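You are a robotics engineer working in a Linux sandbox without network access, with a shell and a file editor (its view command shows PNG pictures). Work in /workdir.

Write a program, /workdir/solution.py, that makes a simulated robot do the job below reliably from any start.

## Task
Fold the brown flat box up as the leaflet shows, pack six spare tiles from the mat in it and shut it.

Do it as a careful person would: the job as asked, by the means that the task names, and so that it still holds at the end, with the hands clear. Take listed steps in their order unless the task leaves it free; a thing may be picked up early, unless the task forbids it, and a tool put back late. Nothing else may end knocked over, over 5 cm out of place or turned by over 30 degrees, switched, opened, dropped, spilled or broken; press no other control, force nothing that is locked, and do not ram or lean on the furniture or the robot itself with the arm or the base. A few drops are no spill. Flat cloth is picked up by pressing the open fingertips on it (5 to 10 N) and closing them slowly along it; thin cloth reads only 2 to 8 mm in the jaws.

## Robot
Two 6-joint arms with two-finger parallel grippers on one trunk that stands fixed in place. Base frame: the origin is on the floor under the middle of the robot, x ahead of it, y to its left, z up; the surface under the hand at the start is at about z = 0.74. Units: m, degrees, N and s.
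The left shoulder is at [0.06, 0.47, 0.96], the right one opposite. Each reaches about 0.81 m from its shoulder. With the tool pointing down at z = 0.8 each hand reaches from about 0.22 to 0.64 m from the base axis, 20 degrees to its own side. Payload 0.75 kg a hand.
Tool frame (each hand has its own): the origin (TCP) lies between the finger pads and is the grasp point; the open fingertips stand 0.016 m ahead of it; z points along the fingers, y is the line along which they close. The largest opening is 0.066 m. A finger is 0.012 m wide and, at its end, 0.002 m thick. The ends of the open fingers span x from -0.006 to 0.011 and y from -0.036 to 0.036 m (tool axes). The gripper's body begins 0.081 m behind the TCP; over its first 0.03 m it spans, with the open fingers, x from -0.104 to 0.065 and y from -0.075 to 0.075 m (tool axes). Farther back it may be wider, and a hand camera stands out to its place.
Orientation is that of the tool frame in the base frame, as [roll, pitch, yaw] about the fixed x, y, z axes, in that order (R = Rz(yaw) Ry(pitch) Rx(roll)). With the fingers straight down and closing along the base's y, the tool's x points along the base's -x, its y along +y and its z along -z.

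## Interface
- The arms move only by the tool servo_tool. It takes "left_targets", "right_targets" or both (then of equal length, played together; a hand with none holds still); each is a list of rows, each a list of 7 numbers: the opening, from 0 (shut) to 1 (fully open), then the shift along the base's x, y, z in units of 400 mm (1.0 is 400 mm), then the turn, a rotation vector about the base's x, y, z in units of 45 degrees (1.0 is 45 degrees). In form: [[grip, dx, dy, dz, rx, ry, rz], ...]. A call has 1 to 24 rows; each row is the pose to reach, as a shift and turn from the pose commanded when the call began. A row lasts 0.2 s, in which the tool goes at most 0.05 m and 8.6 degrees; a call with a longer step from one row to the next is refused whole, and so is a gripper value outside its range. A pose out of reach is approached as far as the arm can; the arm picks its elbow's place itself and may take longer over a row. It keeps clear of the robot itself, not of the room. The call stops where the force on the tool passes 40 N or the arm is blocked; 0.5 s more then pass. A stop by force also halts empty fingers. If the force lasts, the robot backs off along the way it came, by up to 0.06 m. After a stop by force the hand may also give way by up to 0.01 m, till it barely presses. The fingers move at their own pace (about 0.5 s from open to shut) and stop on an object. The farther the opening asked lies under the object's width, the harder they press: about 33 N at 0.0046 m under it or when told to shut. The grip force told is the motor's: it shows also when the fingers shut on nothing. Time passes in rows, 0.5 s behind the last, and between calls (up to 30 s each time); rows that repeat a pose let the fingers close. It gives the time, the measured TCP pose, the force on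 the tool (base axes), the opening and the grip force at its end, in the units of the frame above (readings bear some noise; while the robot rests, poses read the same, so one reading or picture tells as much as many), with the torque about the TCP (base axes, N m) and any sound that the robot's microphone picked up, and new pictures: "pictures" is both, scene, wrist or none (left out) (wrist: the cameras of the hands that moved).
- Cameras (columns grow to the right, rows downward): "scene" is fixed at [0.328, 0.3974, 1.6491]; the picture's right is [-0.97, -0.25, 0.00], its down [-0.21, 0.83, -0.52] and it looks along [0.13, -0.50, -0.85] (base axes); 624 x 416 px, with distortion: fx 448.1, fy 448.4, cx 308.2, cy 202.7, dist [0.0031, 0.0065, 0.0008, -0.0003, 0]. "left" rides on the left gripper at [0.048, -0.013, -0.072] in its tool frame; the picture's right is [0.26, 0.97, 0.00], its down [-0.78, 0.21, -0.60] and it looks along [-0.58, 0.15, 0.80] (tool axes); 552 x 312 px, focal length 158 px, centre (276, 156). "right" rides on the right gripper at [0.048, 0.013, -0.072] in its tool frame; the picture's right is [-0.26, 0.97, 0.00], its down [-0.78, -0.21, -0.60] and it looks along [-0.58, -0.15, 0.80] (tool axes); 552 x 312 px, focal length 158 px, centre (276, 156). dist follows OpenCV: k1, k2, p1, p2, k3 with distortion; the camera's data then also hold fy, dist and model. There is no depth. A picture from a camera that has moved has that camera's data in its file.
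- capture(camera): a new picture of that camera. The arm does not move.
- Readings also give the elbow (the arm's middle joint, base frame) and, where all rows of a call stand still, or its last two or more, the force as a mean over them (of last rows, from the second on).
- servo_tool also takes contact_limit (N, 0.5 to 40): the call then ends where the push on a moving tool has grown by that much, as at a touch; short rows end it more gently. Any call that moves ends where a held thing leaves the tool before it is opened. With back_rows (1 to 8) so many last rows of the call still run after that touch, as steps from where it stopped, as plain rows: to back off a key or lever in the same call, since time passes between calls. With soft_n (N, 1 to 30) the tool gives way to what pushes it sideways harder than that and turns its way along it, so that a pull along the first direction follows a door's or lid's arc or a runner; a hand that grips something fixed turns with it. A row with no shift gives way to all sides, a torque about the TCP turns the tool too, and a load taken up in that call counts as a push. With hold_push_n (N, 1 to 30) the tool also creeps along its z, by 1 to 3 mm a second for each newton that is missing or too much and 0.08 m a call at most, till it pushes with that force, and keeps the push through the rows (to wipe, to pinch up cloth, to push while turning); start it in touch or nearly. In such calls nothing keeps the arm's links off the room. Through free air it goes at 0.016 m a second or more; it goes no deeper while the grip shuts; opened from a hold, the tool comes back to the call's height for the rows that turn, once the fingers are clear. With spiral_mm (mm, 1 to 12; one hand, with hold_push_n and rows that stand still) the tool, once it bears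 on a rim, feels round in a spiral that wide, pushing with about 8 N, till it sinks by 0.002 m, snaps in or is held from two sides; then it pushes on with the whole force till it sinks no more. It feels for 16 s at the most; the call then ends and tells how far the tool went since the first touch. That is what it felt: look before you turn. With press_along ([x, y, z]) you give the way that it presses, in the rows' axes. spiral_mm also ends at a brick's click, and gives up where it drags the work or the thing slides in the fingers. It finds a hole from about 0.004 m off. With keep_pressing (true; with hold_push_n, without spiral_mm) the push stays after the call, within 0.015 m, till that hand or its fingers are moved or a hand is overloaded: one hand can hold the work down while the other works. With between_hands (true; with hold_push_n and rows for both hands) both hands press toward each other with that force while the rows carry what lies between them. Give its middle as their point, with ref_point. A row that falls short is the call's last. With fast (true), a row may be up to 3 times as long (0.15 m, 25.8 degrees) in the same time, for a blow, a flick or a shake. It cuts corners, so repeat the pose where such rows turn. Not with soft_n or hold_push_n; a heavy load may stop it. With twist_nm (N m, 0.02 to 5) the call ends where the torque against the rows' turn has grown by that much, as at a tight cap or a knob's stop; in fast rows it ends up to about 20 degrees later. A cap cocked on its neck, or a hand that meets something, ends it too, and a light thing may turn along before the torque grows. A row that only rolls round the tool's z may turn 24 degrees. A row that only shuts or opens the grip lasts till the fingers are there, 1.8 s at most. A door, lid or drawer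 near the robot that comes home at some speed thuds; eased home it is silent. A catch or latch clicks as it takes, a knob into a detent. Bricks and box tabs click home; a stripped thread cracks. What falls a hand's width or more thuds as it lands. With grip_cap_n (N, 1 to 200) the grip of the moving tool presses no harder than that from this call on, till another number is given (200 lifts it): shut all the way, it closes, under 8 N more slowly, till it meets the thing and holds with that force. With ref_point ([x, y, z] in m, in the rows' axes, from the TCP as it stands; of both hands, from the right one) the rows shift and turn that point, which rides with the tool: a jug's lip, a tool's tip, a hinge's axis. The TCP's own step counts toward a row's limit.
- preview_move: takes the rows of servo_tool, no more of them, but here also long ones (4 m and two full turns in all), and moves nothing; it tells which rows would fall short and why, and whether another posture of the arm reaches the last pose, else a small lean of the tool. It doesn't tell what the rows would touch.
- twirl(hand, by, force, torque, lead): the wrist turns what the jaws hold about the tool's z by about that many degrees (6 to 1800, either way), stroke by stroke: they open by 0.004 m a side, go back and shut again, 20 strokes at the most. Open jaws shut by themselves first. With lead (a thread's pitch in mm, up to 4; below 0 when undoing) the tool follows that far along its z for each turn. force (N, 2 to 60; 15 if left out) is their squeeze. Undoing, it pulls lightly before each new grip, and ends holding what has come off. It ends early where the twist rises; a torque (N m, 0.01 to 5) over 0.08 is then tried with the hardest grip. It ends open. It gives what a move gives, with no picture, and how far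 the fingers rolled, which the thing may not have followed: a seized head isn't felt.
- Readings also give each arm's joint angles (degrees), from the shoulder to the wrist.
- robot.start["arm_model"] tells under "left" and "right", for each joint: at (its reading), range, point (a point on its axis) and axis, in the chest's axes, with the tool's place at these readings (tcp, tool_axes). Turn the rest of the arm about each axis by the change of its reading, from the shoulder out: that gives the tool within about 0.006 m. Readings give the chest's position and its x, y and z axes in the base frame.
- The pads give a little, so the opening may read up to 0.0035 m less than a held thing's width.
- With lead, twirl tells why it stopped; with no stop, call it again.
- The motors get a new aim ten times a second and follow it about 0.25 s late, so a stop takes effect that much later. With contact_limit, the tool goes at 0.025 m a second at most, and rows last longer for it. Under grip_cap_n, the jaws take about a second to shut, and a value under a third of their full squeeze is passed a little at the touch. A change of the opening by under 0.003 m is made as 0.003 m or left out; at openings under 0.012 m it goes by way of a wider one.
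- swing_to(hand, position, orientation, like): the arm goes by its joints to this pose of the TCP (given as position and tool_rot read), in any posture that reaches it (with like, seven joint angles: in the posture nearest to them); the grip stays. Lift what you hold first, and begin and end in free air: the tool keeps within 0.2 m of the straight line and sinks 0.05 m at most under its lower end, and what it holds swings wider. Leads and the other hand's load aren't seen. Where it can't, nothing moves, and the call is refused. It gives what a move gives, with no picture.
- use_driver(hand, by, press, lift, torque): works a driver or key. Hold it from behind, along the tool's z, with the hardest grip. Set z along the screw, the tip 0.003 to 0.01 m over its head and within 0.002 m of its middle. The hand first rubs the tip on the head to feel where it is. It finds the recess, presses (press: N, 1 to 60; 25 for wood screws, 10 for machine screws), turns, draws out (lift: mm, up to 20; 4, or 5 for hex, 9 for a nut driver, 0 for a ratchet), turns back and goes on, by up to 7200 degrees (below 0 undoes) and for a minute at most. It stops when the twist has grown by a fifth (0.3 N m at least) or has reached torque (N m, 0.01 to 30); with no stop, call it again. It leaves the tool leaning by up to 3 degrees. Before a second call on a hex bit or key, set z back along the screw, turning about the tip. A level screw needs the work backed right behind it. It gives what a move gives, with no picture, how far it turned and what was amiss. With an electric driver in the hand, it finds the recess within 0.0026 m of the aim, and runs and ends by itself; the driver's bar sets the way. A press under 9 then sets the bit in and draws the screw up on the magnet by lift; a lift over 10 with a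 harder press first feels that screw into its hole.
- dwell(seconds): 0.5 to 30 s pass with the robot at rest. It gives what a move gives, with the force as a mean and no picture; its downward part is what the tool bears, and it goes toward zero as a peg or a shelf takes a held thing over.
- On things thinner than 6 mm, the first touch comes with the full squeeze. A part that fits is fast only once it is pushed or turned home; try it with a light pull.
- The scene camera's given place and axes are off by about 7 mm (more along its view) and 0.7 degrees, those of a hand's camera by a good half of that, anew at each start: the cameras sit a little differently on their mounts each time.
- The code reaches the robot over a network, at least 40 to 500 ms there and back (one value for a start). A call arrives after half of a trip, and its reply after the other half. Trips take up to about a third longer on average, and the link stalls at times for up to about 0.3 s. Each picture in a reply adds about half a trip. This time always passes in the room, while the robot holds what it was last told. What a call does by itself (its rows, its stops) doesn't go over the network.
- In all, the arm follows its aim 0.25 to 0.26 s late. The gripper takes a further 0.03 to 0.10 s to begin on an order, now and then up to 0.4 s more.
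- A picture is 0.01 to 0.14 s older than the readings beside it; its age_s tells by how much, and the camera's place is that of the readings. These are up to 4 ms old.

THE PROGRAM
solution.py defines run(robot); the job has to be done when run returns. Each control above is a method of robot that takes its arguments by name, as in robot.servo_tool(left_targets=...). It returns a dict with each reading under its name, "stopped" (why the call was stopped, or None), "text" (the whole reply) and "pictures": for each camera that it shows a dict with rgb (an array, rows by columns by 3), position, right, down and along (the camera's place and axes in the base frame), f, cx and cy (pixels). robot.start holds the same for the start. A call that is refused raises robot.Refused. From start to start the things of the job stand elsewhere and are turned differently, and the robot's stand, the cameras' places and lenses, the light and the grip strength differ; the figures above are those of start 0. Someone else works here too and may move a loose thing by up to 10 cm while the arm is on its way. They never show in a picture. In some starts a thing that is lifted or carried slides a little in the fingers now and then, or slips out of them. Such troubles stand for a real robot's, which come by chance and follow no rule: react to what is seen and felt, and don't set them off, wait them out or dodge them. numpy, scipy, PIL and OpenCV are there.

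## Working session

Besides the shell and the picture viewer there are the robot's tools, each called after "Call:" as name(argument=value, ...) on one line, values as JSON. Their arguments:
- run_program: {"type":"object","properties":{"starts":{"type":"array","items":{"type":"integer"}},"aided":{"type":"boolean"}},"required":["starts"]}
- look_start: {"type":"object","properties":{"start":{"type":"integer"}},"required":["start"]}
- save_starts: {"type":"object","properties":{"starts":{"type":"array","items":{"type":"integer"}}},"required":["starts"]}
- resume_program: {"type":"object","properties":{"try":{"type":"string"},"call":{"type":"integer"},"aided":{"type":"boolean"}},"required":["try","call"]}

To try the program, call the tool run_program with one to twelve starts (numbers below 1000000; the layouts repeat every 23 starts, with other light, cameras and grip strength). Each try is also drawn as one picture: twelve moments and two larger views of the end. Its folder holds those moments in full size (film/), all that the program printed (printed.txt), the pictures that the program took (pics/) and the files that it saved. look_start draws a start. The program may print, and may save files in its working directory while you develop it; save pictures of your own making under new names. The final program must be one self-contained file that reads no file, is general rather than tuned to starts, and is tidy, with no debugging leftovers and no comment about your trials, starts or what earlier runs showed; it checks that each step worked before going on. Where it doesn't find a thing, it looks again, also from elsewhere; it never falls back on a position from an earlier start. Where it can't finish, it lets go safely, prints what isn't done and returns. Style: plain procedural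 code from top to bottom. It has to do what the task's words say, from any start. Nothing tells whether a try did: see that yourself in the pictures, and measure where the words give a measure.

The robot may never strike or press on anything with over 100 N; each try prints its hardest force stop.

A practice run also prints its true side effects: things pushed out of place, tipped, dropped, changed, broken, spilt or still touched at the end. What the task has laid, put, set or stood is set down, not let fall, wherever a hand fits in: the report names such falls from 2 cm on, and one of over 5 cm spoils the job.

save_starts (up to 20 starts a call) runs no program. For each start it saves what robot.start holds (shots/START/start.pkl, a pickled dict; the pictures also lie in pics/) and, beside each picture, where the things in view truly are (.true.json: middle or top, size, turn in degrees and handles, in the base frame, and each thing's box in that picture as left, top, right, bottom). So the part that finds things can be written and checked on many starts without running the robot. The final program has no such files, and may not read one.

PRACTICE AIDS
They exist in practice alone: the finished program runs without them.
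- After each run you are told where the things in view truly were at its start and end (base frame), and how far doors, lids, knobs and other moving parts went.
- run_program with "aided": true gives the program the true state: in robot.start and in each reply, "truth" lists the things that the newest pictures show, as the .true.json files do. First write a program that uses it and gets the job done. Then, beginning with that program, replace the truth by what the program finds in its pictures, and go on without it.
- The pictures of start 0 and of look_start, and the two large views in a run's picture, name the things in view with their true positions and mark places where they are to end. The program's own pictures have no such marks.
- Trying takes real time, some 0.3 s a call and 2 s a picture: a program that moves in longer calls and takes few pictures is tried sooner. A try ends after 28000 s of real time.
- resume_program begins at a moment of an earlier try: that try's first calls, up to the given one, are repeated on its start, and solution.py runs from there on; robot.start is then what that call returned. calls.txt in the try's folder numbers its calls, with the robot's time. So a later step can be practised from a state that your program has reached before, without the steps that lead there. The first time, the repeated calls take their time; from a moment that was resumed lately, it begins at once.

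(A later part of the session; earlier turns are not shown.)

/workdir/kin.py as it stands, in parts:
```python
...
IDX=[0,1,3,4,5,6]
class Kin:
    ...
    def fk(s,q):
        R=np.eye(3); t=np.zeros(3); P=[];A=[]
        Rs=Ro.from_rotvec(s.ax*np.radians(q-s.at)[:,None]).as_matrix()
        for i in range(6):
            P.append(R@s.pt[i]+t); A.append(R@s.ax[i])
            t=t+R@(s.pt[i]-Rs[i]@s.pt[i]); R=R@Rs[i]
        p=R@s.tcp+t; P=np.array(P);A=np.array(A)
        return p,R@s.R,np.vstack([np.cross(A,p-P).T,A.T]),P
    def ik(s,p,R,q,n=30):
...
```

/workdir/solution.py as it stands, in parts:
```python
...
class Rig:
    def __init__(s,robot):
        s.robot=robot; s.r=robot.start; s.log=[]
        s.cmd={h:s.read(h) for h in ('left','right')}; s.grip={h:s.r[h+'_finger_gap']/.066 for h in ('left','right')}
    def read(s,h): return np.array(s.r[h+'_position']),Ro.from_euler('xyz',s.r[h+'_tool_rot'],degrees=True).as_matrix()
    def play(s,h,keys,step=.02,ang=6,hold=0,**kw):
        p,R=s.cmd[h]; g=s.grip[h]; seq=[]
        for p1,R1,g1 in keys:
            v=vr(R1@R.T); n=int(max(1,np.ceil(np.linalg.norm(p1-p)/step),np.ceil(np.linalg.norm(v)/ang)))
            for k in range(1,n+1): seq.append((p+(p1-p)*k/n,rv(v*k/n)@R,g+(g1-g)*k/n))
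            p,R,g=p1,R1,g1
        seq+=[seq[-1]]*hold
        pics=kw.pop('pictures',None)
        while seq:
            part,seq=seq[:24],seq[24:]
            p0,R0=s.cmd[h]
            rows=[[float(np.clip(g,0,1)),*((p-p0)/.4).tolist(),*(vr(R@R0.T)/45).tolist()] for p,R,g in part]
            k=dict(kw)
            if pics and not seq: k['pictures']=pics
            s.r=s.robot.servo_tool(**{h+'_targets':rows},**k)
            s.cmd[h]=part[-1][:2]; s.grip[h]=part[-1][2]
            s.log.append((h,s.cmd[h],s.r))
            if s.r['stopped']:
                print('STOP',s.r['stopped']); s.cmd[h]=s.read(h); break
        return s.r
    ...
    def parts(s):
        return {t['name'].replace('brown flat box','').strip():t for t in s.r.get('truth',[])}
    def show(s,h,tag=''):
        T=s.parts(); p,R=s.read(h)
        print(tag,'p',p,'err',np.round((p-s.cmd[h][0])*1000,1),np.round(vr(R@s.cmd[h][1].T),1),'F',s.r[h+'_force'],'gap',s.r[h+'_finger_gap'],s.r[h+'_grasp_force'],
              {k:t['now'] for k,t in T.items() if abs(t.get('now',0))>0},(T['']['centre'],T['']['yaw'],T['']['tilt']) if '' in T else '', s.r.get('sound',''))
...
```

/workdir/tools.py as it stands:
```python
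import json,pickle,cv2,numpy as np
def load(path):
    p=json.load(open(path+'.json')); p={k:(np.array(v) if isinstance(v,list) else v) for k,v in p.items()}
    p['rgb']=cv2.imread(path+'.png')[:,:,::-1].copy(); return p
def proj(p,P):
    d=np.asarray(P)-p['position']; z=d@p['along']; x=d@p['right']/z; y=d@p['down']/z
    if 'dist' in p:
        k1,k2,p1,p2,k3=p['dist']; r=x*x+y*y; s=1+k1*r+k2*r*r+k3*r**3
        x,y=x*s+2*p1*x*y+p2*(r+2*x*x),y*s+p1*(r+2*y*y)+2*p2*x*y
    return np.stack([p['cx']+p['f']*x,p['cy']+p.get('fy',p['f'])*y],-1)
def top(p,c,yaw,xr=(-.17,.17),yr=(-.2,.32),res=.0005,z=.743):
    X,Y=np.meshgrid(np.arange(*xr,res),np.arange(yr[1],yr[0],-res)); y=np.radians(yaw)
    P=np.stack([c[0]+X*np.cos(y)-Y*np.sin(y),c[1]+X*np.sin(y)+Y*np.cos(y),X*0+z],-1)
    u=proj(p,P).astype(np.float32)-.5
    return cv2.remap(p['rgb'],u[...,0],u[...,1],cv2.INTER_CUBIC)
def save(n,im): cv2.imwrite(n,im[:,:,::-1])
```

```bash
cd /workdir; cat > lib0.py <<'E'
import numpy as np, pickle, sys
from scipy.spatial.transform import Rotation as Ro
sys.path.insert(0,'/workdir')
from kin import *
np.set_printoptions(precision=4,suppress=True,linewidth=160)
def rv(v): return Ro.from_rotvec(np.radians(v)).as_matrix()
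def vr(R): return np.degrees(Ro.from_matrix(R).as_rotvec())
DOWN=np.diag([-1.,1,-1])
class Rig:
    def __init__(s,robot):
        s.robot=robot; s.r=robot.start; s.log=[]
        m=s.r.get('arm_model') or pickle.load(open('/workdir/shots/0/start.pkl','rb'))['arm_model']
        s.K={h:Kin(m[h]) for h in ('left','right')}
        s.cmd={h:s.read(h) for h in ('left','right')}; s.grip={h:min(1,s.r[h+'_finger_gap']/.066) for h in ('left','right')}
    def read(s,h): return np.array(s.r[h+'_position']),Ro.from_euler('xyz',s.r[h+'_tool_rot'],degrees=True).as_matrix()
    def q(s,h): return np.array(s.r[h+'_joint angles'])[IDX]
    def solve(s,h,p,R):
        K=s.K[h]; sg=1 if h=='left' else -1
        q1=np.degrees(np.arctan2(.47-sg*p[1],p[0]-.06)); best=None
        for q6 in (0,120,-120):
            q,e=K.ik(p,R,[q1,35,90,0,55,q6],60)
            if best is None or e<best[1]: best=(q,e)
            if e<1e-4: break
        return best
    def joint(s,h,p,R,g=None,**kw):
        K=s.K[h]; q0,_=K.ik(*s.cmd[h],s.q(h)); q1,e=s.solve(h,np.array(p,float),R)
        if e>1e-3: print('UNREACHABLE',h,p,q1,e)
        g0=s.grip[h]; g=g0 if g is None else g
        n=int(max(2,np.ceil(np.abs(q1-q0).max()/6.5)))
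        return s.play(h,[(*K.fk(q0+(q1-q0)*k/n)[:2],g0+(g-g0)*k/n) for k in range(1,n+1)],step=.045,ang=8.4,**kw)
    def play(s,h,keys,step=.02,ang=6,hold=0,**kw):
        p,R=s.cmd[h]; g=s.grip[h]; seq=[]
        for p1,R1,g1 in keys:
            v=vr(R1@R.T); n=int(max(1,np.ceil(np.linalg.norm(p1-p)/step),np.ceil(np.linalg.norm(v)/ang)))
            for k in range(1,n+1): seq.append((p+(p1-p)*k/n,rv(v*k/n)@R,g+(g1-g)*k/n))
            p,R,g=p1,R1,g1
        seq+=[seq[-1]]*hold
        pics=kw.pop('pictures',None)
        while seq:
            part,seq=seq[:20],seq[20:]
            p0,R0=s.cmd[h]
            rows=[[float(np.clip(g,0,1)),*((p-p0)/.4).tolist(),*(vr(R@R0.T)/45).tolist()] for p,R,g in part]
            k=dict(kw)
            if pics and not seq: k['pictures']=pics
            s.r=s.robot.servo_tool(**{h+'_targets':rows},**k)
            s.cmd[h]=part[-1][:2]; s.grip[h]=part[-1][2]
            s.log.append((h,s.cmd[h],s.r))
            ex=[l for l in s.r['text'].split('\n') if not l.startswith(('left_','right_','chest','t:','left joints','right joints'))]
            if ex: print(len(s.log),ex)
            if s.r['stopped'] or 'out of reach' in s.r['text']:
                s.cmd[h]=s.read(h); break
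        return s.r
    def go(s,h,p,R=None,g=None,**kw):
        return s.play(h,[(np.array(p,float),s.cmd[h][1] if R is None else R,s.grip[h] if g is None else g)],**kw)
    def dump(s): pickle.dump((s.robot.start,s.log),open('log.pkl','wb'))
    def parts(s):
        return {t['name'].replace('brown flat box','').strip():t for t in s.r.get('truth',[])}
    def show(s,h,tag=''):
        T=s.parts(); p,R=s.read(h)
        print(len(s.log),tag,'e',np.round((p-s.cmd[h][0])*1000,1),np.round(vr(R@s.cmd[h][1].T),1),'z',p[2],'F',s.r[h+'_force'],'gap',s.r[h+'_finger_gap'],s.r[h+'_grasp_force'],
              {''.join(w[0] for w in k.split()):t['now'] for k,t in T.items() if abs(t.get('now',0))>0},(T['']['centre'],T['']['yaw'],T['']['tilt']) if '' in T else '')
E
cat > exp.py <<'E'
def run(robot):
    s=Rig(robot); rng=np.random.default_rng(0)
    s.go('left',[.3,.4,1.0],DOWN,step=.04)
    h='right'
    for i in range(16):
        p=np.array([rng.uniform(.32,.5),rng.uniform(-.4,-.15),rng.uniform(.80,.88)])
        R=rv([*rng.uniform(-20,20,2),0])@rv([0,0,rng.uniform(-130,150)])@DOWN
        s.go(h,s.cmd[h][0]*[1,1,0]+[0,0,.88],step=.04)
        s.joint(h,p*[1,1,0]+[0,0,.88],R,g=float(i%2))
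        s.go(h,p,hold=2,pictures='wrist')
        s.r=robot.dwell(seconds=1.5); s.log.append((h,s.cmd[h],s.r))
        for d in rng.normal(size=(3,3))*[[.002],[.005],[.012]]:
            s.go(h,s.cmd[h][0]+d,hold=3)
    s.dump()
E
cat lib0.py exp.py > solution.py
```

```text
(no output)
```

Call:
run_program(starts=[0], aided=true)

```text
start 0: the program ran to its end; ended at 232 s after 121 calls; force stops 0; side effects: none; picture: runs/005_start0/film.png
truly, at the start (base frame, m): brown flat box middle [0.436, -0.271, 0.741], turned 171.0 degrees; spare tile middle [0.39, 0.055, 0.757], turned -7.0 degrees; brown flat box inside top [0.436, -0.273, 0.743], turned 171.0 degrees; spare tile middle [0.473, 0.04, 0.757], turned -17.0 degrees; spare tile middle [0.489, 0.123, 0.757], turned -4.0 degrees; spare tile middle [0.505, 0.207, 0.757], turned -16.0 degrees; spare tile middle [0.406, 0.139, 0.757], turned -9.0 degrees; spare tile middle [0.422, 0.222, 0.757], turned -14.0 degrees; mat middle [0.448, 0.131, 0.744], turned -11.0 degrees; brown flat box right front ear middle [0.33, -0.156, 0.741], turned to -0.0 degrees (shut 90.0, open 0.0); brown flat box right side middle [0.315, -0.252, 0.741], turned to 0.0 degrees (shut 90.0, open 0.0); brown flat box wall top middle [0.455, -0.152, 0.741], turned to -0.0 degrees (shut 90.0, open 0.0); brown flat box inner wall middle [0.459, -0.128, 0.741], turned to 0.0 degrees (shut 90.0, open 0.0); brown flat box front wall middle [0.451, -0.177, 0.741], turned to -0.0 degrees (shut 90.0, open 0.0); brown flat box right back ear middle [0.3, -0.346, 0.741], turned to 0.0 degrees (shut 90.0, open 0.0); brown flat box left front ear middle [0.573, -0.194, 0.741], turned to -0.0 degrees (shut 90.0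, open 0.0)
truly, at the end (base frame, m): brown flat box middle [0.436, -0.271, 0.741], turned 171.0 degrees; spare tile middle [0.39, 0.055, 0.757], turned -7.0 degrees; brown flat box inside top [0.436, -0.273, 0.743], turned 171.0 degrees; spare tile middle [0.473, 0.04, 0.757], turned -17.0 degrees; spare tile middle [0.489, 0.123, 0.757], turned -4.0 degrees; spare tile middle [0.505, 0.207, 0.757], turned -16.0 degrees; spare tile middle [0.406, 0.139, 0.757], turned -9.0 degrees; spare tile middle [0.422, 0.222, 0.757], turned -14.0 degrees; brown flat box back wall middle [0.421, -0.366, 0.741], turned to -0.0 degrees (shut 90.0, open 0.0); brown flat box right back ear middle [0.3, -0.346, 0.741], turned to 0.0 degrees (shut 90.0, open 0.0); brown flat box lid middle [0.407, -0.455, 0.741], turned to -0.0 degrees (shut 90.0, open 0.0); brown flat box right side middle [0.315, -0.252, 0.741], turned to 0.0 degrees (shut 90.0, open 0.0); brown flat box left back ear middle [0.543, -0.384, 0.741], turned to 0.0 degrees (shut 90.0, open 0.0); brown flat box left side middle [0.558, -0.29, 0.741], turned to 0.0 degrees (shut 90.0, open 0.0); brown flat box front wall middle [0.451, -0.177, 0.741], turned to -0.0 degrees (shut 90.0, open 0.0); brown flat box right lid wing middle [0.295, -0.44, 0.741], turned to 0.0 degrees (shut 90.0, open 0.0)
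truly, parts that move: brown flat box right front ear turns from 90 (shut) to 0 (open) degrees: -0 at the start, -0 to -0 on the way, -0 at the end; brown flat box right side turns from 90 (shut) to 0 (open) degrees: 0 at the start, 0 to 0 on the way, 0 at the end; brown flat box wall top turns from 90 (shut) to 0 (open) degrees: -0 at the start, -0 to -0 on the way, -0 at the end; brown flat box inner wall turns from 90 (shut) to 0 (open) degrees: 0 at the start, 0 to 0 on the way, 0 at the end; brown flat box front wall turns from 90 (shut) to 0 (open) degrees: -0 at the start, -0 to -0 on the way, -0 at the end; brown flat box right back ear turns from 90 (shut) to 0 (open) degrees: 0 at the start, 0 to 0 on the way, 0 at the end; brown flat box left front ear turns from 90 (shut) to 0 (open) degrees: -0 at the start, -0 to -0 on the way, -0 at the end; brown flat box back wall turns from 90 (shut) to 0 (open) degrees: -0 at the start, -0 to -0 on the way, -0 at the end
```

```bash
cd /workdir; python3 -c "
from kin import *
import pickle
np.set_printoptions(precision=2,suppress=True,linewidth=200)
st,log=pickle.load(open('runs/005_start0/log.pkl','rb'))
K=Kin(st['arm_model']['right']); qp=None; D=[];M=[];T=[]
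for i,(h,(p,R),r) in enumerate(log[1:]):
    q=np.array(r['right_joint angles'])[IDX]; pr=np.array(r['right_position']); Rr=Ro.from_euler('xyz',r['right_tool_rot'],degrees=True).as_matrix()
    pf,Rf,J,_=K.fk(q); qr,_=K.ik(pr,Rr,q); qc,_=K.ik(p,R,q)
    tau=J.T@np.r_[r['right_force'],r['right_ft_torque']]
    mv=qc*0 if qp is None else qc-qp
    if i<24: print(np.round((pr-p)*1000,1),'dq',qc-qr,'mv',np.round(mv,1)); 
    qp=qc; D.append(qc-qr);M.append(mv);T.append(tau)
D=np.array(D);M=np.array(M);T=np.array(T)
for j in range(6):
    print(j,[ (round(D[m,j].mean(),2),round(D[m,j].std(),2),round(T[m,j].mean(),2),int(m.sum())) for m in (M[:,j]>2,M[:,j]<-2)], np.polyfit(D[:,j],T[:,j],1))
"
```

```text
[-0.9 -0.8  8.5] dq [ 0.01  1.55 -0.69 -0.1   0.22  0.06] mv [0. 0. 0. 0. 0. 0.]
[-3.6 -1.5  4.2] dq [ 0.33 -0.1   0.76 -0.86 -2.3   0.69] mv [ -22.3    5.    -5.5  -10.3   17.3 -128.4]
[-4.1  0.3  3.9] dq [ 0.08 -0.23  0.87 -0.79 -2.36  0.31] mv [ -3.3   0.8  -0.8  -1.6   2.6 -19.3]
[-1.1  0.8  6.8] dq [ 0.19  0.03  1.29 -0.9  -2.57  0.81] mv [ -0.    7.7   3.2  -0.5 -10.7   2.3]
[-1.4  0.6  6.3] dq [ 0.19 -0.04  1.27 -0.89 -2.58  0.79] mv [-0.  0. -0.  0.  0. -0.]
[-4.7 -1.9  4.3] dq [ 0.29  0.11  0.39 -0.83 -2.24  0.85] mv [ 0.1  0.6 -0.9  0.   0.3 -0. ]
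[-2.8 -0.7 -0.2] dq [ 0.28 -0.99  1.33 -0.9  -2.49  0.88] mv [-0.  -1.1  2.1 -0.1 -1.   0.2]
[-5.4 -4.4 -4.1] dq [ 0.54 -1.47  0.91 -0.81 -2.44  1.  ] mv [ 1.3 -1.9  7.5  0.1 -5.3  2.3]
[-6.4 -5.  -9.6] dq [ 0.52 -1.91  0.16 -0.58 -1.72  0.33] mv [  0.  -10.4  -3.3   0.8  13.4  -2.9]
[-2.5 -2.7 -4.8] dq [ 0.35 -0.47 -0.38 -0.52 -0.09  0.75] mv [  9.9  -1.6   1.2   1.4  -7.4 127.8]
[-3.9 -6.1 -7.6] dq [-0.47 -1.49  0.32  1.29 -2.15 -0.49] mv [  9.9  -1.6   1.2   1.4  -7.4 127.8]
[-3.9 -6.3 -7.7] dq [-0.42 -1.58  0.48  1.17 -2.42 -0.61] mv [ 1.  -0.2  0.1  0.1 -0.7 12.8]
[ 0.3 -0.5  8.3] dq [-0.43  0.28  1.25  0.96 -2.65 -0.04] mv [-0.   3.6  2.3 -0.5 -5.8  1. ]
[-0.1 -0.7  7.2] dq [-0.42  0.11  1.28  0.88 -2.71 -0.04] mv [ 0.  0. -0.  0.  0.  0.]
[-2.3 -0.2  6.3] dq [-0.68  0.17  0.97  0.87 -2.51 -0.45] mv [-0.4  0.1 -0.3 -0.   0.1 -0.4]
[-4.7 -2.8  4.6] dq [-0.72  0.27  0.36  0.96 -2.52 -0.8 ] mv [-0.4  0.9 -0.7 -0.1 -0.3 -0.3]
[-2.1 -4.2 -5.2] dq [-0.34 -1.52  1.02  0.97 -2.45 -0.07] mv [ 0.6 -2.   2.9 -0.  -0.7  0.7]
[ -3.7  -6.4 -10.1] dq [-0.36 -1.74  0.18  1.16 -1.81 -0.95] mv [ 0.  -3.7 -2.3  0.5  6.  -1. ]
[-3.4 -1.1 -7. ] dq [-0.19 -0.55 -0.62  0.4   0.33 -0.64] mv [ -28.6   -0.4    0.7   18.7   -6.  -116.6]
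[-0.7 -0.8  7.1] dq [-0.09  1.56 -1.01  0.36  0.63 -0.64] mv [  0.    7.5   3.6   1.6 -10.9  -2.6]
[-1.5 -1.2  6.5] dq [-0.06  1.55 -1.15  0.3   0.64 -0.65] mv [-0.  0. -0.  0.  0. -0.]
[-1.  -1.1  4.4] dq [-0.03  1.16 -0.96  0.23  0.7  -0.56] mv [ 0.  -0.4  0.3 -0.   0.1  0.1]
[-5.9 -1.7  0.1] dq [-0.12  0.99 -1.72  0.08  0.92 -0.55] mv [-1.2 -0.2 -1.6 -0.3  1.9 -0.7]
[-3.8 -3.5  3.3] dq [ 0.15  1.42 -1.74  0.17  0.96 -0.26] mv [ 0.5  2.3 -5.  -0.4  2.5  1.2]
0 [(np.float64(0.37), np.float64(0.37), np.float64(-0.01), 10), (np.float64(0.07), np.float64(0.41), np.float64(0.06), 8)] [-0.05  0.02]
1 [(np.float64(0.92), np.float64(0.52), np.float64(-0.08), 30), (np.float64(-1.25), np.float64(0.47), np.float64(0.46), 24)] [-0.24 -0.01]
2 [(np.float64(0.22), np.float64(0.93), np.float64(-1.04), 30), (np.float64(-0.84), np.float64(1.0), np.float64(1.24), 29)] [-0.45 -0.13]
3 [(np.float64(-0.22), np.float64(1.38), np.float64(0.09), 11), (np.float64(-0.6), np.float64(1.07), np.float64(0.01), 12)] [0.   0.02]
4 [(np.float64(-0.5), np.float64(1.36), np.float64(0.47), 29), (np.float64(-1.46), np.float64(1.4), np.float64(-0.42), 30)] [0.1  0.09]
5 [(np.float64(0.64), np.float64(1.17), np.float64(-0.0), 20), (np.float64(0.2), np.float64(1.32), np.float64(-0.0), 20)] [-0.  0.]
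```

```bash
cd /workdir; cat > model0.py <<'E'
import numpy as np,cv2
from tools import *
half=[(0,-167),(38,-167),(38,-170),(75,-170),(75,-167),(97.5,-167),(97.5,-117),(101.5,-117),(101.5,-71),(104,-71),(104,-127),(136,-127),(144,-107),(145,-71),(145,71),(144,101),(136,121),(104,121),(104,71),(101.5,71),(101.5,117),(97.5,117),(97.5,123),(112,134),(124,149),(133,166),(133,238),(97.5,252),(97.5,256),(94,256),(83,292),(0,292)]
cre=[[(0,-74),(101.5,-74)],[(101.5,-74),(101.5,74)],[(0,74),(101.5,74)],[(104,70.7),(145,70.7)],[(104,-70.7),(145,-70.7)],[(0,-117.2),(97,-117.2)],[(0,-124),(97,-124)],[(0,117.3),(97,117.3)],[(97.5,123),(97.5,252)],[(0,256),(94,256)],[(38,-69),(75,-69),(75,-65),(38,-65),(38,-69)]]
def draw(p,c,yaw,sc=2):
    im=cv2.resize(p['rgb'],None,fx=sc,fy=sc,interpolation=cv2.INTER_CUBIC); y=np.radians(yaw)
    for L in [half]+cre:
        for sg in (1,-1):
            a=np.array(L,float)*[sg,1]/1000
            for k in range(len(a)-1):
                b=np.linspace(a[k],a[k+1],8)
                P=np.c_[c[0]+b[:,0]*np.cos(y)-b[:,1]*np.sin(y),c[1]+b[:,0]*np.sin(y)+b[:,1]*np.cos(y),b[:,0]*0+.743]
                P=P[(P-p['position'])@p['along']>.02]
                if len(P)>1: cv2.polylines(im,[np.int32(proj(p,P)*sc)],False,(0,0,255),1)
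    return im
E
python3 -c "
from model0 import *
import glob
f=sorted(glob.glob('runs/005_start0/pics/*right.png'))[1:]
o=[draw(load(x[:-4]),(.436,-.271),171,1) for x in f[:9]]
save('v/a.png',np.vstack([np.hstack(o[i:i+3]) for i in (0,3,6)]))
"
```

```text
(no output)
```

View /workdir/v/a.png

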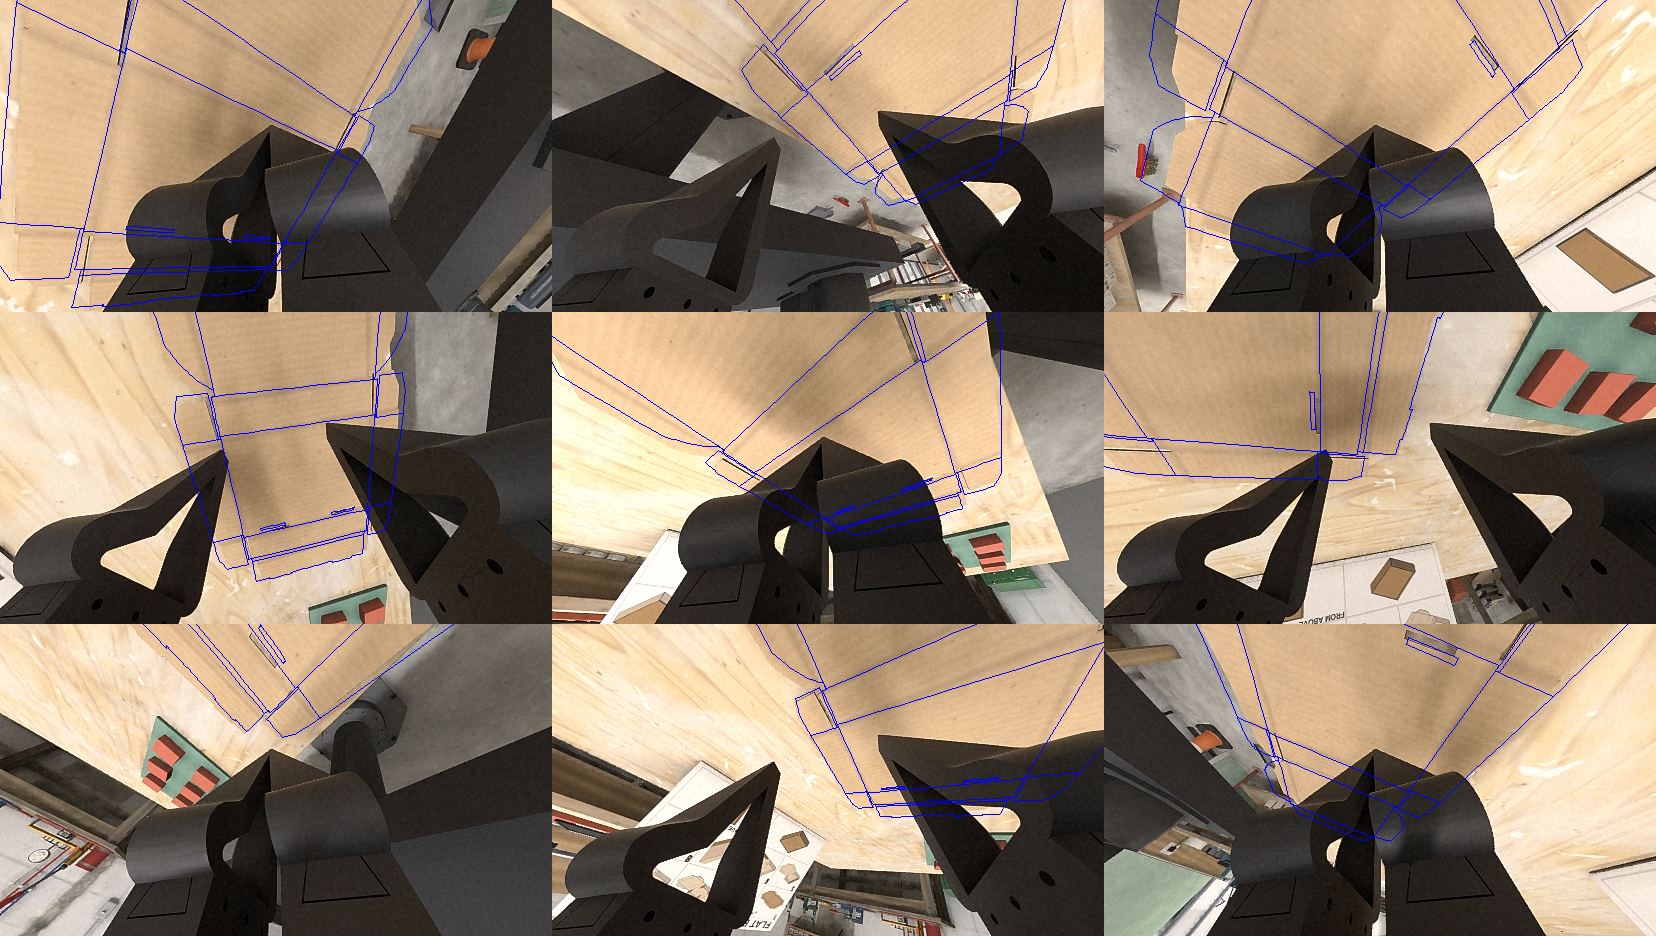

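```bash
cd /workdir; cat >> lib0.py <<'E'
def settle(s,h,p,R,n=4,tol=.0012):
    for i in range(n):
        pr,Rr=s.read(h); e=p-pr; w=vr(R@Rr.T)
        if np.linalg.norm(e)<tol and np.linalg.norm(w)<.7: break
        s.go(h,s.cmd[h][0]+e,rv(w)@s.cmd[h][1],hold=1)
def boxframe(s):
    b=s.parts()['']; return np.array([*b['centre'][:2],.74]),rv([0,0,b['yaw']])
def tips(s,h,tipa,tipb,RB,flip=1,lean=0):
    """TCP pose and opening with the two fingertips at a and b"""
    y=(tipb-tipa); gap=np.linalg.norm(y); y=y/gap*flip
    z=np.array([0,0,-1.]); z=z-y*(z@y); z/=np.linalg.norm(z); z=rv(y*lean)@z
    R=np.c_[np.cross(y,z),y,z]
    return (tipa+tipb)/2-R@[.0025,0,.016],R,gap/.066
E
cat > exp.py <<'E'
def run(robot):
    s=Rig(robot); h='right'
    c,RB=boxframe(s); B=lambda x,y,z: c+RB@np.array([x,y,z])/1000
    s.go('left',[.3,.4,1.0],DOWN,step=.04)
    def T(xi,zi,gap,ang,dz=0):
        a=np.radians(ang); return tips(s,h,B(-xi,0,zi+dz),B(-xi-gap*np.cos(a),0,zi+dz+gap*np.sin(a)),RB,1)
    p,R,g=T(90,3,66,-4,15)
    s.joint(h,p+[0,0,.05],R,g); s.go(h,p,R); settle(s,h,p,R); off=s.cmd[h][0]-p; oR=s.cmd[h][1]@R.T
    s.go(h,s.cmd[h][0],pictures='both'); s.show(h,'hover')
    def M(*a,**k):
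        p,R,g=T(*a); s.play(h,[(p+off,oR@R,g)],step=.004,ang=2,hold=1,pictures='wrist',**k); s.show(h,str(a))
    M(90,3,66,-4,-14,grip_cap_n=10)
    M(90,3,58,-4,-14)
    M(90,3,50,-4,-14)
    M(90,3,48,5,-14)
    M(90,3,46,15,-14)
    M(90,3,42,25,-14)
    M(92,3,30,25,-14)
    M(95,3,15,15,-14)
    s.dump()
E
cat lib0.py exp.py > solution.py
cat > sheet.py <<'E'
import sys,glob,cv2,numpy as np
run=sorted(glob.glob('runs/%03d_*'%int(sys.argv[1])))[-1] if sys.argv[1]!='l' else sorted(glob.glob('runs/*'))[-1]
pat=sys.argv[2] if len(sys.argv)>2 else '*'
lo=int(sys.argv[3]) if len(sys.argv)>3 else 1; hi=int(sys.argv[4]) if len(sys.argv)>4 else 9999
f=[x for x in sorted(glob.glob(run+'/pics/*_%s.png'%pat),key=lambda x:int(x.split('/')[-1].split('_')[0])) if lo<=int(x.split('/')[-1].split('_')[0])<=hi][:12]
o=[]
for x in f:
    im=cv2.imread(x); im=cv2.resize(im,(552,312)) if im.shape[0]==312 else cv2.copyMakeBorder(cv2.resize(im,(468,312),interpolation=cv2.INTER_AREA),0,0,42,42,0)
    cv2.putText(im,x.split('/')[-1][:-4],(3,18),0,.6,(255,0,0),2); o.append(im)
while len(o)%3: o.append(o[0]*0)
cv2.imwrite('v/a.png',np.vstack([np.hstack(o[i:i+3]) for i in range(0,len(o),3)])); print(run,len(f))
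E
```

```text
(no output)
```

Call:
run_program(starts=[0], aided=true)

```text
start 0: the program ran to its end; ended at 29 s after 17 calls; force stops 0; side effects: tile box is still touched; tile box left side is still touched; picture: runs/006_start0/film.png
truly, at the start (base frame, m): brown flat box middle [0.436, -0.271, 0.741], turned 171.0 degrees; spare tile middle [0.39, 0.055, 0.757], turned -7.0 degrees; brown flat box inside top [0.436, -0.273, 0.743], turned 171.0 degrees; spare tile middle [0.473, 0.04, 0.757], turned -17.0 degrees; spare tile middle [0.489, 0.123, 0.757], turned -4.0 degrees; spare tile middle [0.505, 0.207, 0.757], turned -16.0 degrees; spare tile middle [0.406, 0.139, 0.757], turned -9.0 degrees; spare tile middle [0.422, 0.222, 0.757], turned -14.0 degrees; mat middle [0.448, 0.131, 0.744], turned -11.0 degrees; brown flat box right front ear middle [0.33, -0.156, 0.741], turned to -0.0 degrees (shut 90.0, open 0.0); brown flat box right side middle [0.315, -0.252, 0.741], turned to 0.0 degrees (shut 90.0, open 0.0); brown flat box wall top middle [0.455, -0.152, 0.741], turned to -0.0 degrees (shut 90.0, open 0.0); brown flat box inner wall middle [0.459, -0.128, 0.741], turned to 0.0 degrees (shut 90.0, open 0.0); brown flat box front wall middle [0.451, -0.177, 0.741], turned to -0.0 degrees (shut 90.0, open 0.0); brown flat box right back ear middle [0.3, -0.346, 0.741], turned to 0.0 degrees (shut 90.0, open 0.0); brown flat box left front ear middle [0.573, -0.194, 0.741], turned to -0.0 degrees (shut 90.0, open 0.0)
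truly, at the end (base frame, m): brown flat box middle [0.435, -0.271, 0.741], turned 170.0 degrees; spare tile middle [0.39, 0.055, 0.757], turned -7.0 degrees; brown flat box inside top [0.434, -0.272, 0.743], turned 170.0 degrees; spare tile middle [0.473, 0.04, 0.757], turned -17.0 degrees; spare tile middle [0.489, 0.123, 0.757], turned -4.0 degrees; spare tile middle [0.505, 0.207, 0.757], turned -16.0 degrees; spare tile middle [0.406, 0.139, 0.757], turned -9.0 degrees; spare tile middle [0.422, 0.222, 0.757], turned -14.0 degrees; brown flat box left side middle [0.556, -0.291, 0.741], turned to 0.0 degrees (shut 90.0, open 0.0); brown flat box left back ear middle [0.54, -0.385, 0.742], turned to 0.0 degrees (shut 90.0, open 0.0); brown flat box left front ear middle [0.572, -0.195, 0.742], turned to 0.0 degrees (shut 90.0, open 0.0); brown flat box back wall middle [0.419, -0.365, 0.741], turned to 0.0 degrees (shut 90.0, open 0.0); brown flat box front wall middle [0.451, -0.176, 0.742], turned to 0.0 degrees (shut 90.0, open 0.0); brown flat box wall top middle [0.455, -0.152, 0.742], turned to -0.0 degrees (shut 90.0, open 0.0); brown flat box inner wall middle [0.459, -0.128, 0.742], turned to -0.0 degrees (shut 90.0, open 0.0); brown flat box left lid wing middle [0.515, -0.476, 0.742], turned to 0.0 degrees (shut 90.0, open 0.0)
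truly, parts that move: brown flat box right front ear turns from 90 (shut) to 0 (open) degrees: -0 at the start, -0 to -0 on the way, -0 at the end; brown flat box right side turns from 90 (shut) to 0 (open) degrees: 0 at the start, 0 to 0 on the way, 0 at the end; brown flat box wall top turns from 90 (shut) to 0 (open) degrees: -0 at the start, -0 to -0 on the way, -0 at the end; brown flat box inner wall turns from 90 (shut) to 0 (open) degrees: 0 at the start, 0 to 0 on the way, -0 at the end; brown flat box front wall turns from 90 (shut) to 0 (open) degrees: -0 at the start, -0 to -0 on the way, 0 at the end; brown flat box right back ear turns from 90 (shut) to 0 (open) degrees: 0 at the start, 0 to 0 on the way, 0 at the end; brown flat box left front ear turns from 90 (shut) to 0 (open) degrees: -0 at the start, -0 to -0 on the way, 0 at the end; brown flat box left side turns from 90 (shut) to 0 (open) degrees: 0 at the start, 0 to 0 on the way, 0 at the end
9 hover e [-4.6 -0.7  0.6] [-1.   0.5 -0.2] z 0.7719 F [-5.9, -2.9, 0.8] gap 0.066 0.1 {} ([0.436, -0.271, 0.741], 171.0, 0)
10 (90, 3, 66, -4, -14) e [-3.  -0.9 15.3] [-1.   0.  -0.2] z 0.7576 F [-14.0, -5.2, 16.1] gap 0.0644 0.0 {} ([0.436, -0.271, 0.741], 171.0, 0)
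11 (90, 3, 58, -4, -14) e [ 4.1 -2.2 14.2] [-0.7 -1.4 -0.3] z 0.7568 F [3.0, -0.5, 14.8] gap 0.0568 0.1 {} ([0.436, -0.271, 0.741], 171.0, 0)
12 (90, 3, 50, -4, -14) e [ 6.9 -2.9 13.6] [-0.7 -2.  -0.3] z 0.7565 F [10.0, 2.3, 12.2] gap 0.0496 0.1 {} ([0.435, -0.271, 0.741], 171.0, 0)
13 (90, 3, 48, 5, -14) e [ 7.3 -2.6 14. ] [-0.5 -1.9 -0.5] z 0.7607 F [8.5, 0.4, 11.7] gap 0.0491 0.1 {} ([0.435, -0.271, 0.742], 171.0, 0)
14 (90, 3, 46, 15, -14) e [ 6.3 -0.3 14.5] [-0.5 -1.7 -0.2] z 0.7645 F [5.9, 1.6, 13.3] gap 0.0452 0.0 {} ([0.435, -0.271, 0.741], 171.0, 0)
15 (90, 3, 42, 25, -14) e [ 5.8  1.1 14.7] [-0.6 -1.4 -0.2] z 0.7667 F [4.5, 2.1, 12.3] gap 0.0415 0.2 {} ([0.435, -0.271, 0.742], 171.0, 0)
16 (92, 3, 30, 25, -14) e [ 5.5  1.  15. ] [-0.5 -1.5 -0.1] z 0.7645 F [2.3, 1.7, 14.2] gap 0.0313 0.0 {} ([0.436, -0.271, 0.742], 171.0, 0)
17 (95, 3, 15, 15, -14) e [ 1.7  0.7 14.6] [-0.7 -1.7 -0.1] z 0.7606 F [-1.3, -2.8, 8.8] gap 0.016 0.1 {} ([0.435, -0.271, 0.741], 170.0, 0)
```

```bash
cd /workdir; python3 sheet.py l
```

```text
runs/006_start0 10
```

View /workdir/v/a.png

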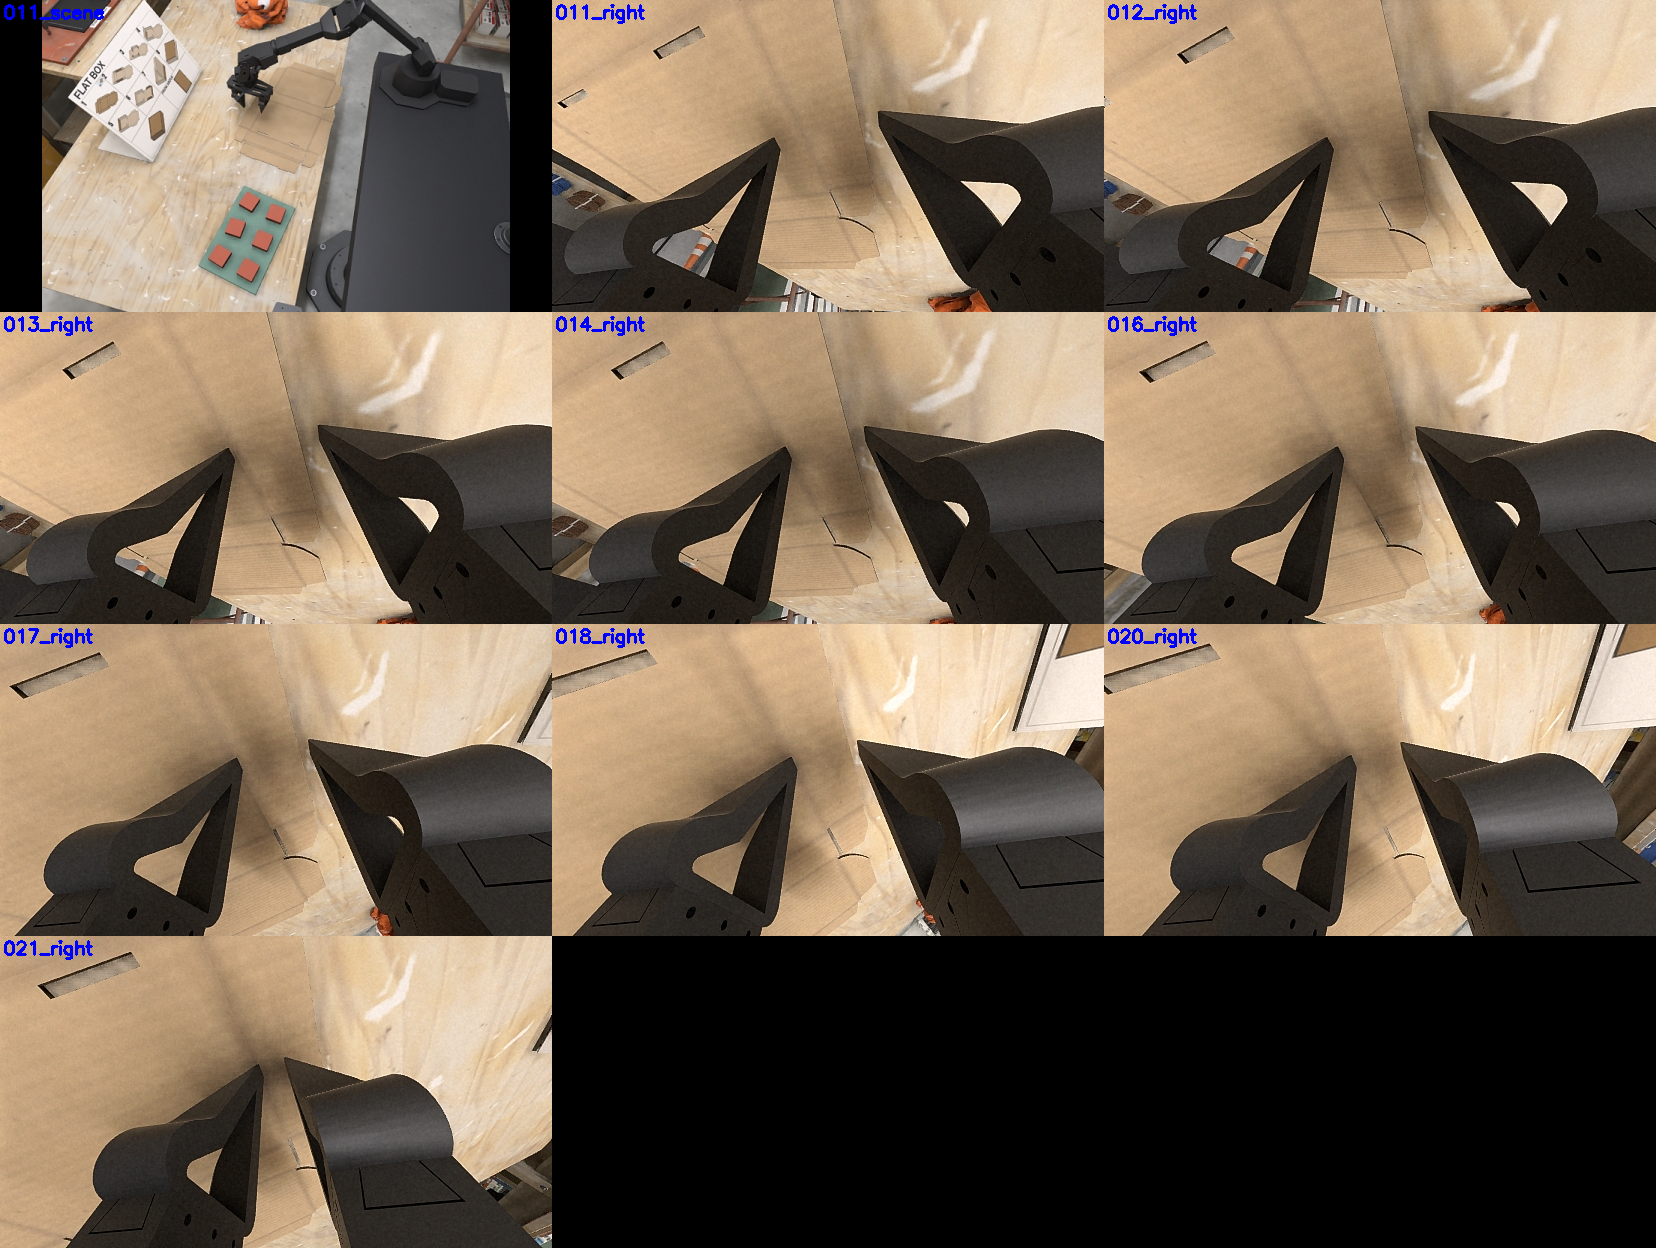

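```bash
cd /workdir; python3 - <<'E'
s=open('exp.py').read()
a=s.index("    M(90,3,66,-4,-14,"); b=s.index("    s.dump()")
s=s[:a]+'''    M(82,3,66,-4,-10,grip_cap_n=10)
    M(82,3,54,-4,-10)
    M(82,3,44,-4,-10)
    M(82,3,42,5,-10)
    M(82,3,40,15,-10)
    M(82,3,38,25,-10)
    M(84,3,25,25,-10)
    M(88,3,12,15,-10)
    M(92,3,0,0,-10)
    M(92,3,0,25,-10)
    M(92,3,40,25,-10)
    M(92,3,60,0,40)
'''.replace(',3,0,',',3,0.1,')+s[b:]
s=s.replace("T(90,3,66,-4,15)","T(82,3,66,-4,15)").replace("s.go(h,s.cmd[h][0],pictures='both'); ","")
open('exp.py','w').write(s)
E
cat lib0.py exp.py > solution.py
```

```text
(no output)
```

Call:
run_program(starts=[0], aided=true)

```text
start 0: the program ran to its end; ended at 39 s after 20 calls; force stops 0; side effects: none; picture: runs/007_start0/film.png
truly, at the start (base frame, m): brown flat box middle [0.436, -0.271, 0.741], turned 171.0 degrees; spare tile middle [0.39, 0.055, 0.757], turned -7.0 degrees; brown flat box inside top [0.436, -0.273, 0.743], turned 171.0 degrees; spare tile middle [0.473, 0.04, 0.757], turned -17.0 degrees; spare tile middle [0.489, 0.123, 0.757], turned -4.0 degrees; spare tile middle [0.505, 0.207, 0.757], turned -16.0 degrees; spare tile middle [0.406, 0.139, 0.757], turned -9.0 degrees; spare tile middle [0.422, 0.222, 0.757], turned -14.0 degrees; mat middle [0.448, 0.131, 0.744], turned -11.0 degrees; brown flat box right front ear middle [0.33, -0.156, 0.741], turned to -0.0 degrees (shut 90.0, open 0.0); brown flat box right side middle [0.315, -0.252, 0.741], turned to 0.0 degrees (shut 90.0, open 0.0); brown flat box wall top middle [0.455, -0.152, 0.741], turned to -0.0 degrees (shut 90.0, open 0.0); brown flat box inner wall middle [0.459, -0.128, 0.741], turned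 to 0.0 degrees (shut 90.0, open 0.0); brown flat box front wall middle [0.451, -0.177, 0.741], turned to -0.0 degrees (shut 90.0, open 0.0); brown flat box right back ear middle [0.3, -0.346, 0.741], turned to 0.0 degrees (shut 90.0, open 0.0); brown flat box left front ear middle [0.573, -0.194, 0.741], turned to -0.0 degrees (shut 90.0, open 0.0)
truly, at the end (base frame, m): brown flat box middle [0.427, -0.267, 0.742], turned 170.0 degrees; spare tile middle [0.39, 0.055, 0.757], turned -7.0 degrees; brown flat box inside top [0.427, -0.269, 0.743], turned 170.0 degrees; spare tile middle [0.473, 0.04, 0.757], turned -17.0 degrees; spare tile middle [0.489, 0.123, 0.757], turned -4.0 degrees; spare tile middle [0.505, 0.207, 0.757], turned -16.0 degrees; spare tile middle [0.406, 0.139, 0.757], turned -9.0 degrees; spare tile middle [0.422, 0.222, 0.757], turned -14.0 degrees; brown flat box left side middle [0.548, -0.289, 0.743], turned to 3.8 degrees (shut 90.0, open 0.0); brown flat box left back ear middle [0.531, -0.383, 0.743], turned to 0.0 degrees (shut 90.0, open 0.0); brown flat box left front ear middle [0.566, -0.193, 0.743], turned to -0.0 degrees (shut 90.0, open 0.0); brown flat box back wall middle [0.41, -0.361, 0.742], turned to -0.0 degrees (shut 90.0, open 0.0); brown flat box front wall middle [0.445, -0.173, 0.742], turned to 0.0 degrees (shut 90.0, open 0.0); brown flat box wall top middle [0.449, -0.148, 0.742], turned to -0.0 degrees (shut 90.0, open 0.0); brown flat box left lid wing middle [0.505, -0.473, 0.742], turned to 0.0 degrees (shut 90.0, open 0.0); brown flat box inner wall middle [0.453, -0.124, 0.742], turned to -0.0 degrees (shut 90.0, open 0.0)
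truly, parts that move: brown flat box right front ear turns from 90 (shut) to 0 (open) degrees: -0 at the start, -0 to -0 on the way, -0 at the end; brown flat box right side turns from 90 (shut) to 0 (open) degrees: 0 at the start, 0 to 0 on the way, 0 at the end; brown flat box wall top turns from 90 (shut) to 0 (open) degrees: -0 at the start, -0 to -0 on the way, -0 at the end; brown flat box inner wall turns from 90 (shut) to 0 (open) degrees: 0 at the start, 0 to 0 on the way, -0 at the end; brown flat box front wall turns from 90 (shut) to 0 (open) degrees: -0 at the start, -0 to -0 on the way, 0 at the end; brown flat box right back ear turns from 90 (shut) to 0 (open) degrees: 0 at the start, 0 to 0 on the way, 0 at the end; brown flat box left front ear turns from 90 (shut) to 0 (open) degrees: -0 at the start, -0 to -0 on the way, -0 at the end; brown flat box left side turns from 90 (shut) to 0 (open) degrees: 0 at the start, 0 to 21.2 on the way, 3.8 at the end
8 hover e [-5.3 -3.1 -8.2] [-1.5  0.8 -0.1] z 0.7683 F [5.2, 1.5, -1.3] gap 0.066 0.1 {} ([0.436, -0.271, 0.741], 171.0, 0)
9 (82, 3, 66, -4, -10) e [-1.9 -2.1  6.3] [-1.1 -0.5 -0.2] z 0.7578 F [2.1, 0.2, 1.5] gap 0.066 0.0 {} ([0.436, -0.271, 0.741], 171.0, 0)
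10 (82, 3, 54, -4, -10) e [ 3.9 -3.5  4.8] [-1.2 -1.2 -0.4] z 0.7567 F [10.4, 1.8, 6.1] gap 0.0558 2.3 {} ([0.436, -0.271, 0.741], 171.0, 0)
11 (82, 3, 44, -4, -10) e [ 2.5 -4.4  4.3] [-1.1 -0.8 -0.3] z 0.7566 F [8.4, 0.7, 6.8] gap 0.0479 9.2 {'ls': 0.1} ([0.43, -0.271, 0.741], 171.0, 0)
12 (82, 3, 42, 5, -10) e [ 2.2 -4.   5.5] [-1.1 -0.7 -0.2] z 0.7611 F [7.0, 0.7, 8.3] gap 0.0464 7.9 {'ls': 10.1} ([0.428, -0.271, 0.741], 171.0, 0)
13 (82, 3, 40, 15, -10) e [ 2.7 -3.2  6.3] [-1.3 -0.6 -0.2] z 0.7648 F [5.1, 0.2, 9.5] gap 0.0457 8.2 {'ls': 21.2} ([0.428, -0.271, 0.741], 171.0, 0)
14 (82, 3, 38, 25, -10) e [ 1.1 -1.5  6.5] [-1.2 -0.7 -0.3] z 0.7669 F [0.7, 0.7, 10.7] gap 0.0393 0.0 {'ls': 4.8} ([0.429, -0.271, 0.741], 171.0, 0)
15 (84, 3, 25, 25, -10) e [ 1.6 -1.5  6.4] [-1.  -0.8 -0.4] z 0.764 F [2.1, 0.5, 3.3] gap 0.0258 0.0 {'ls': 4.8} ([0.431, -0.271, 0.741], 171.0, 0)
16 (88, 3, 12, 15, -10) e [-3.8 -1.2  6.2] [-1.  -0.5  0.1] z 0.761 F [-3.5, -2.5, 3.2] gap 0.0128 0.1 {'ls': 4.8} ([0.428, -0.271, 0.741], 171.0, 0)
17 (92, 3, 0.1, 0, -10) e [-4.3 -1.7  4.7] [-1.1 -0.4  0.1] z 0.7585 F [-4.8, -2.3, 3.5] gap 0.0 26.0 {'ls': 4.8} ([0.428, -0.271, 0.741], 171.0, 0)
18 (92, 3, 0.1, 25, -10) e [-1.3  1.3  5.1] [-1.  -0.5 -0.2] z 0.7575 F [-0.4, 3.0, 8.2] gap 0.0 25.5 {'ls': 3.6} ([0.433, -0.269, 0.742], 170.0, 0)
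19 (92, 3, 40, 25, -10) e [-6.   0.8  5.8] [-1.1 -0.4 -0.3] z 0.7666 F [-5.5, -1.5, 5.0] gap 0.0394 0.1 {'ls': 3.7} ([0.428, -0.267, 0.741], 170.0, 0)
20 (92, 3, 60, 0, 40) e [-5.2  0.   0.6] [-1.3  0.1  0.1] z 0.8044 F [-7.3, -2.5, 0.8] gap 0.0587 0.1 {'ls': 3.8} ([0.427, -0.267, 0.742], 170.0, 0)
```

```bash
cd /workdir; python3 sheet.py l
```

```text
runs/007_start0 12
```

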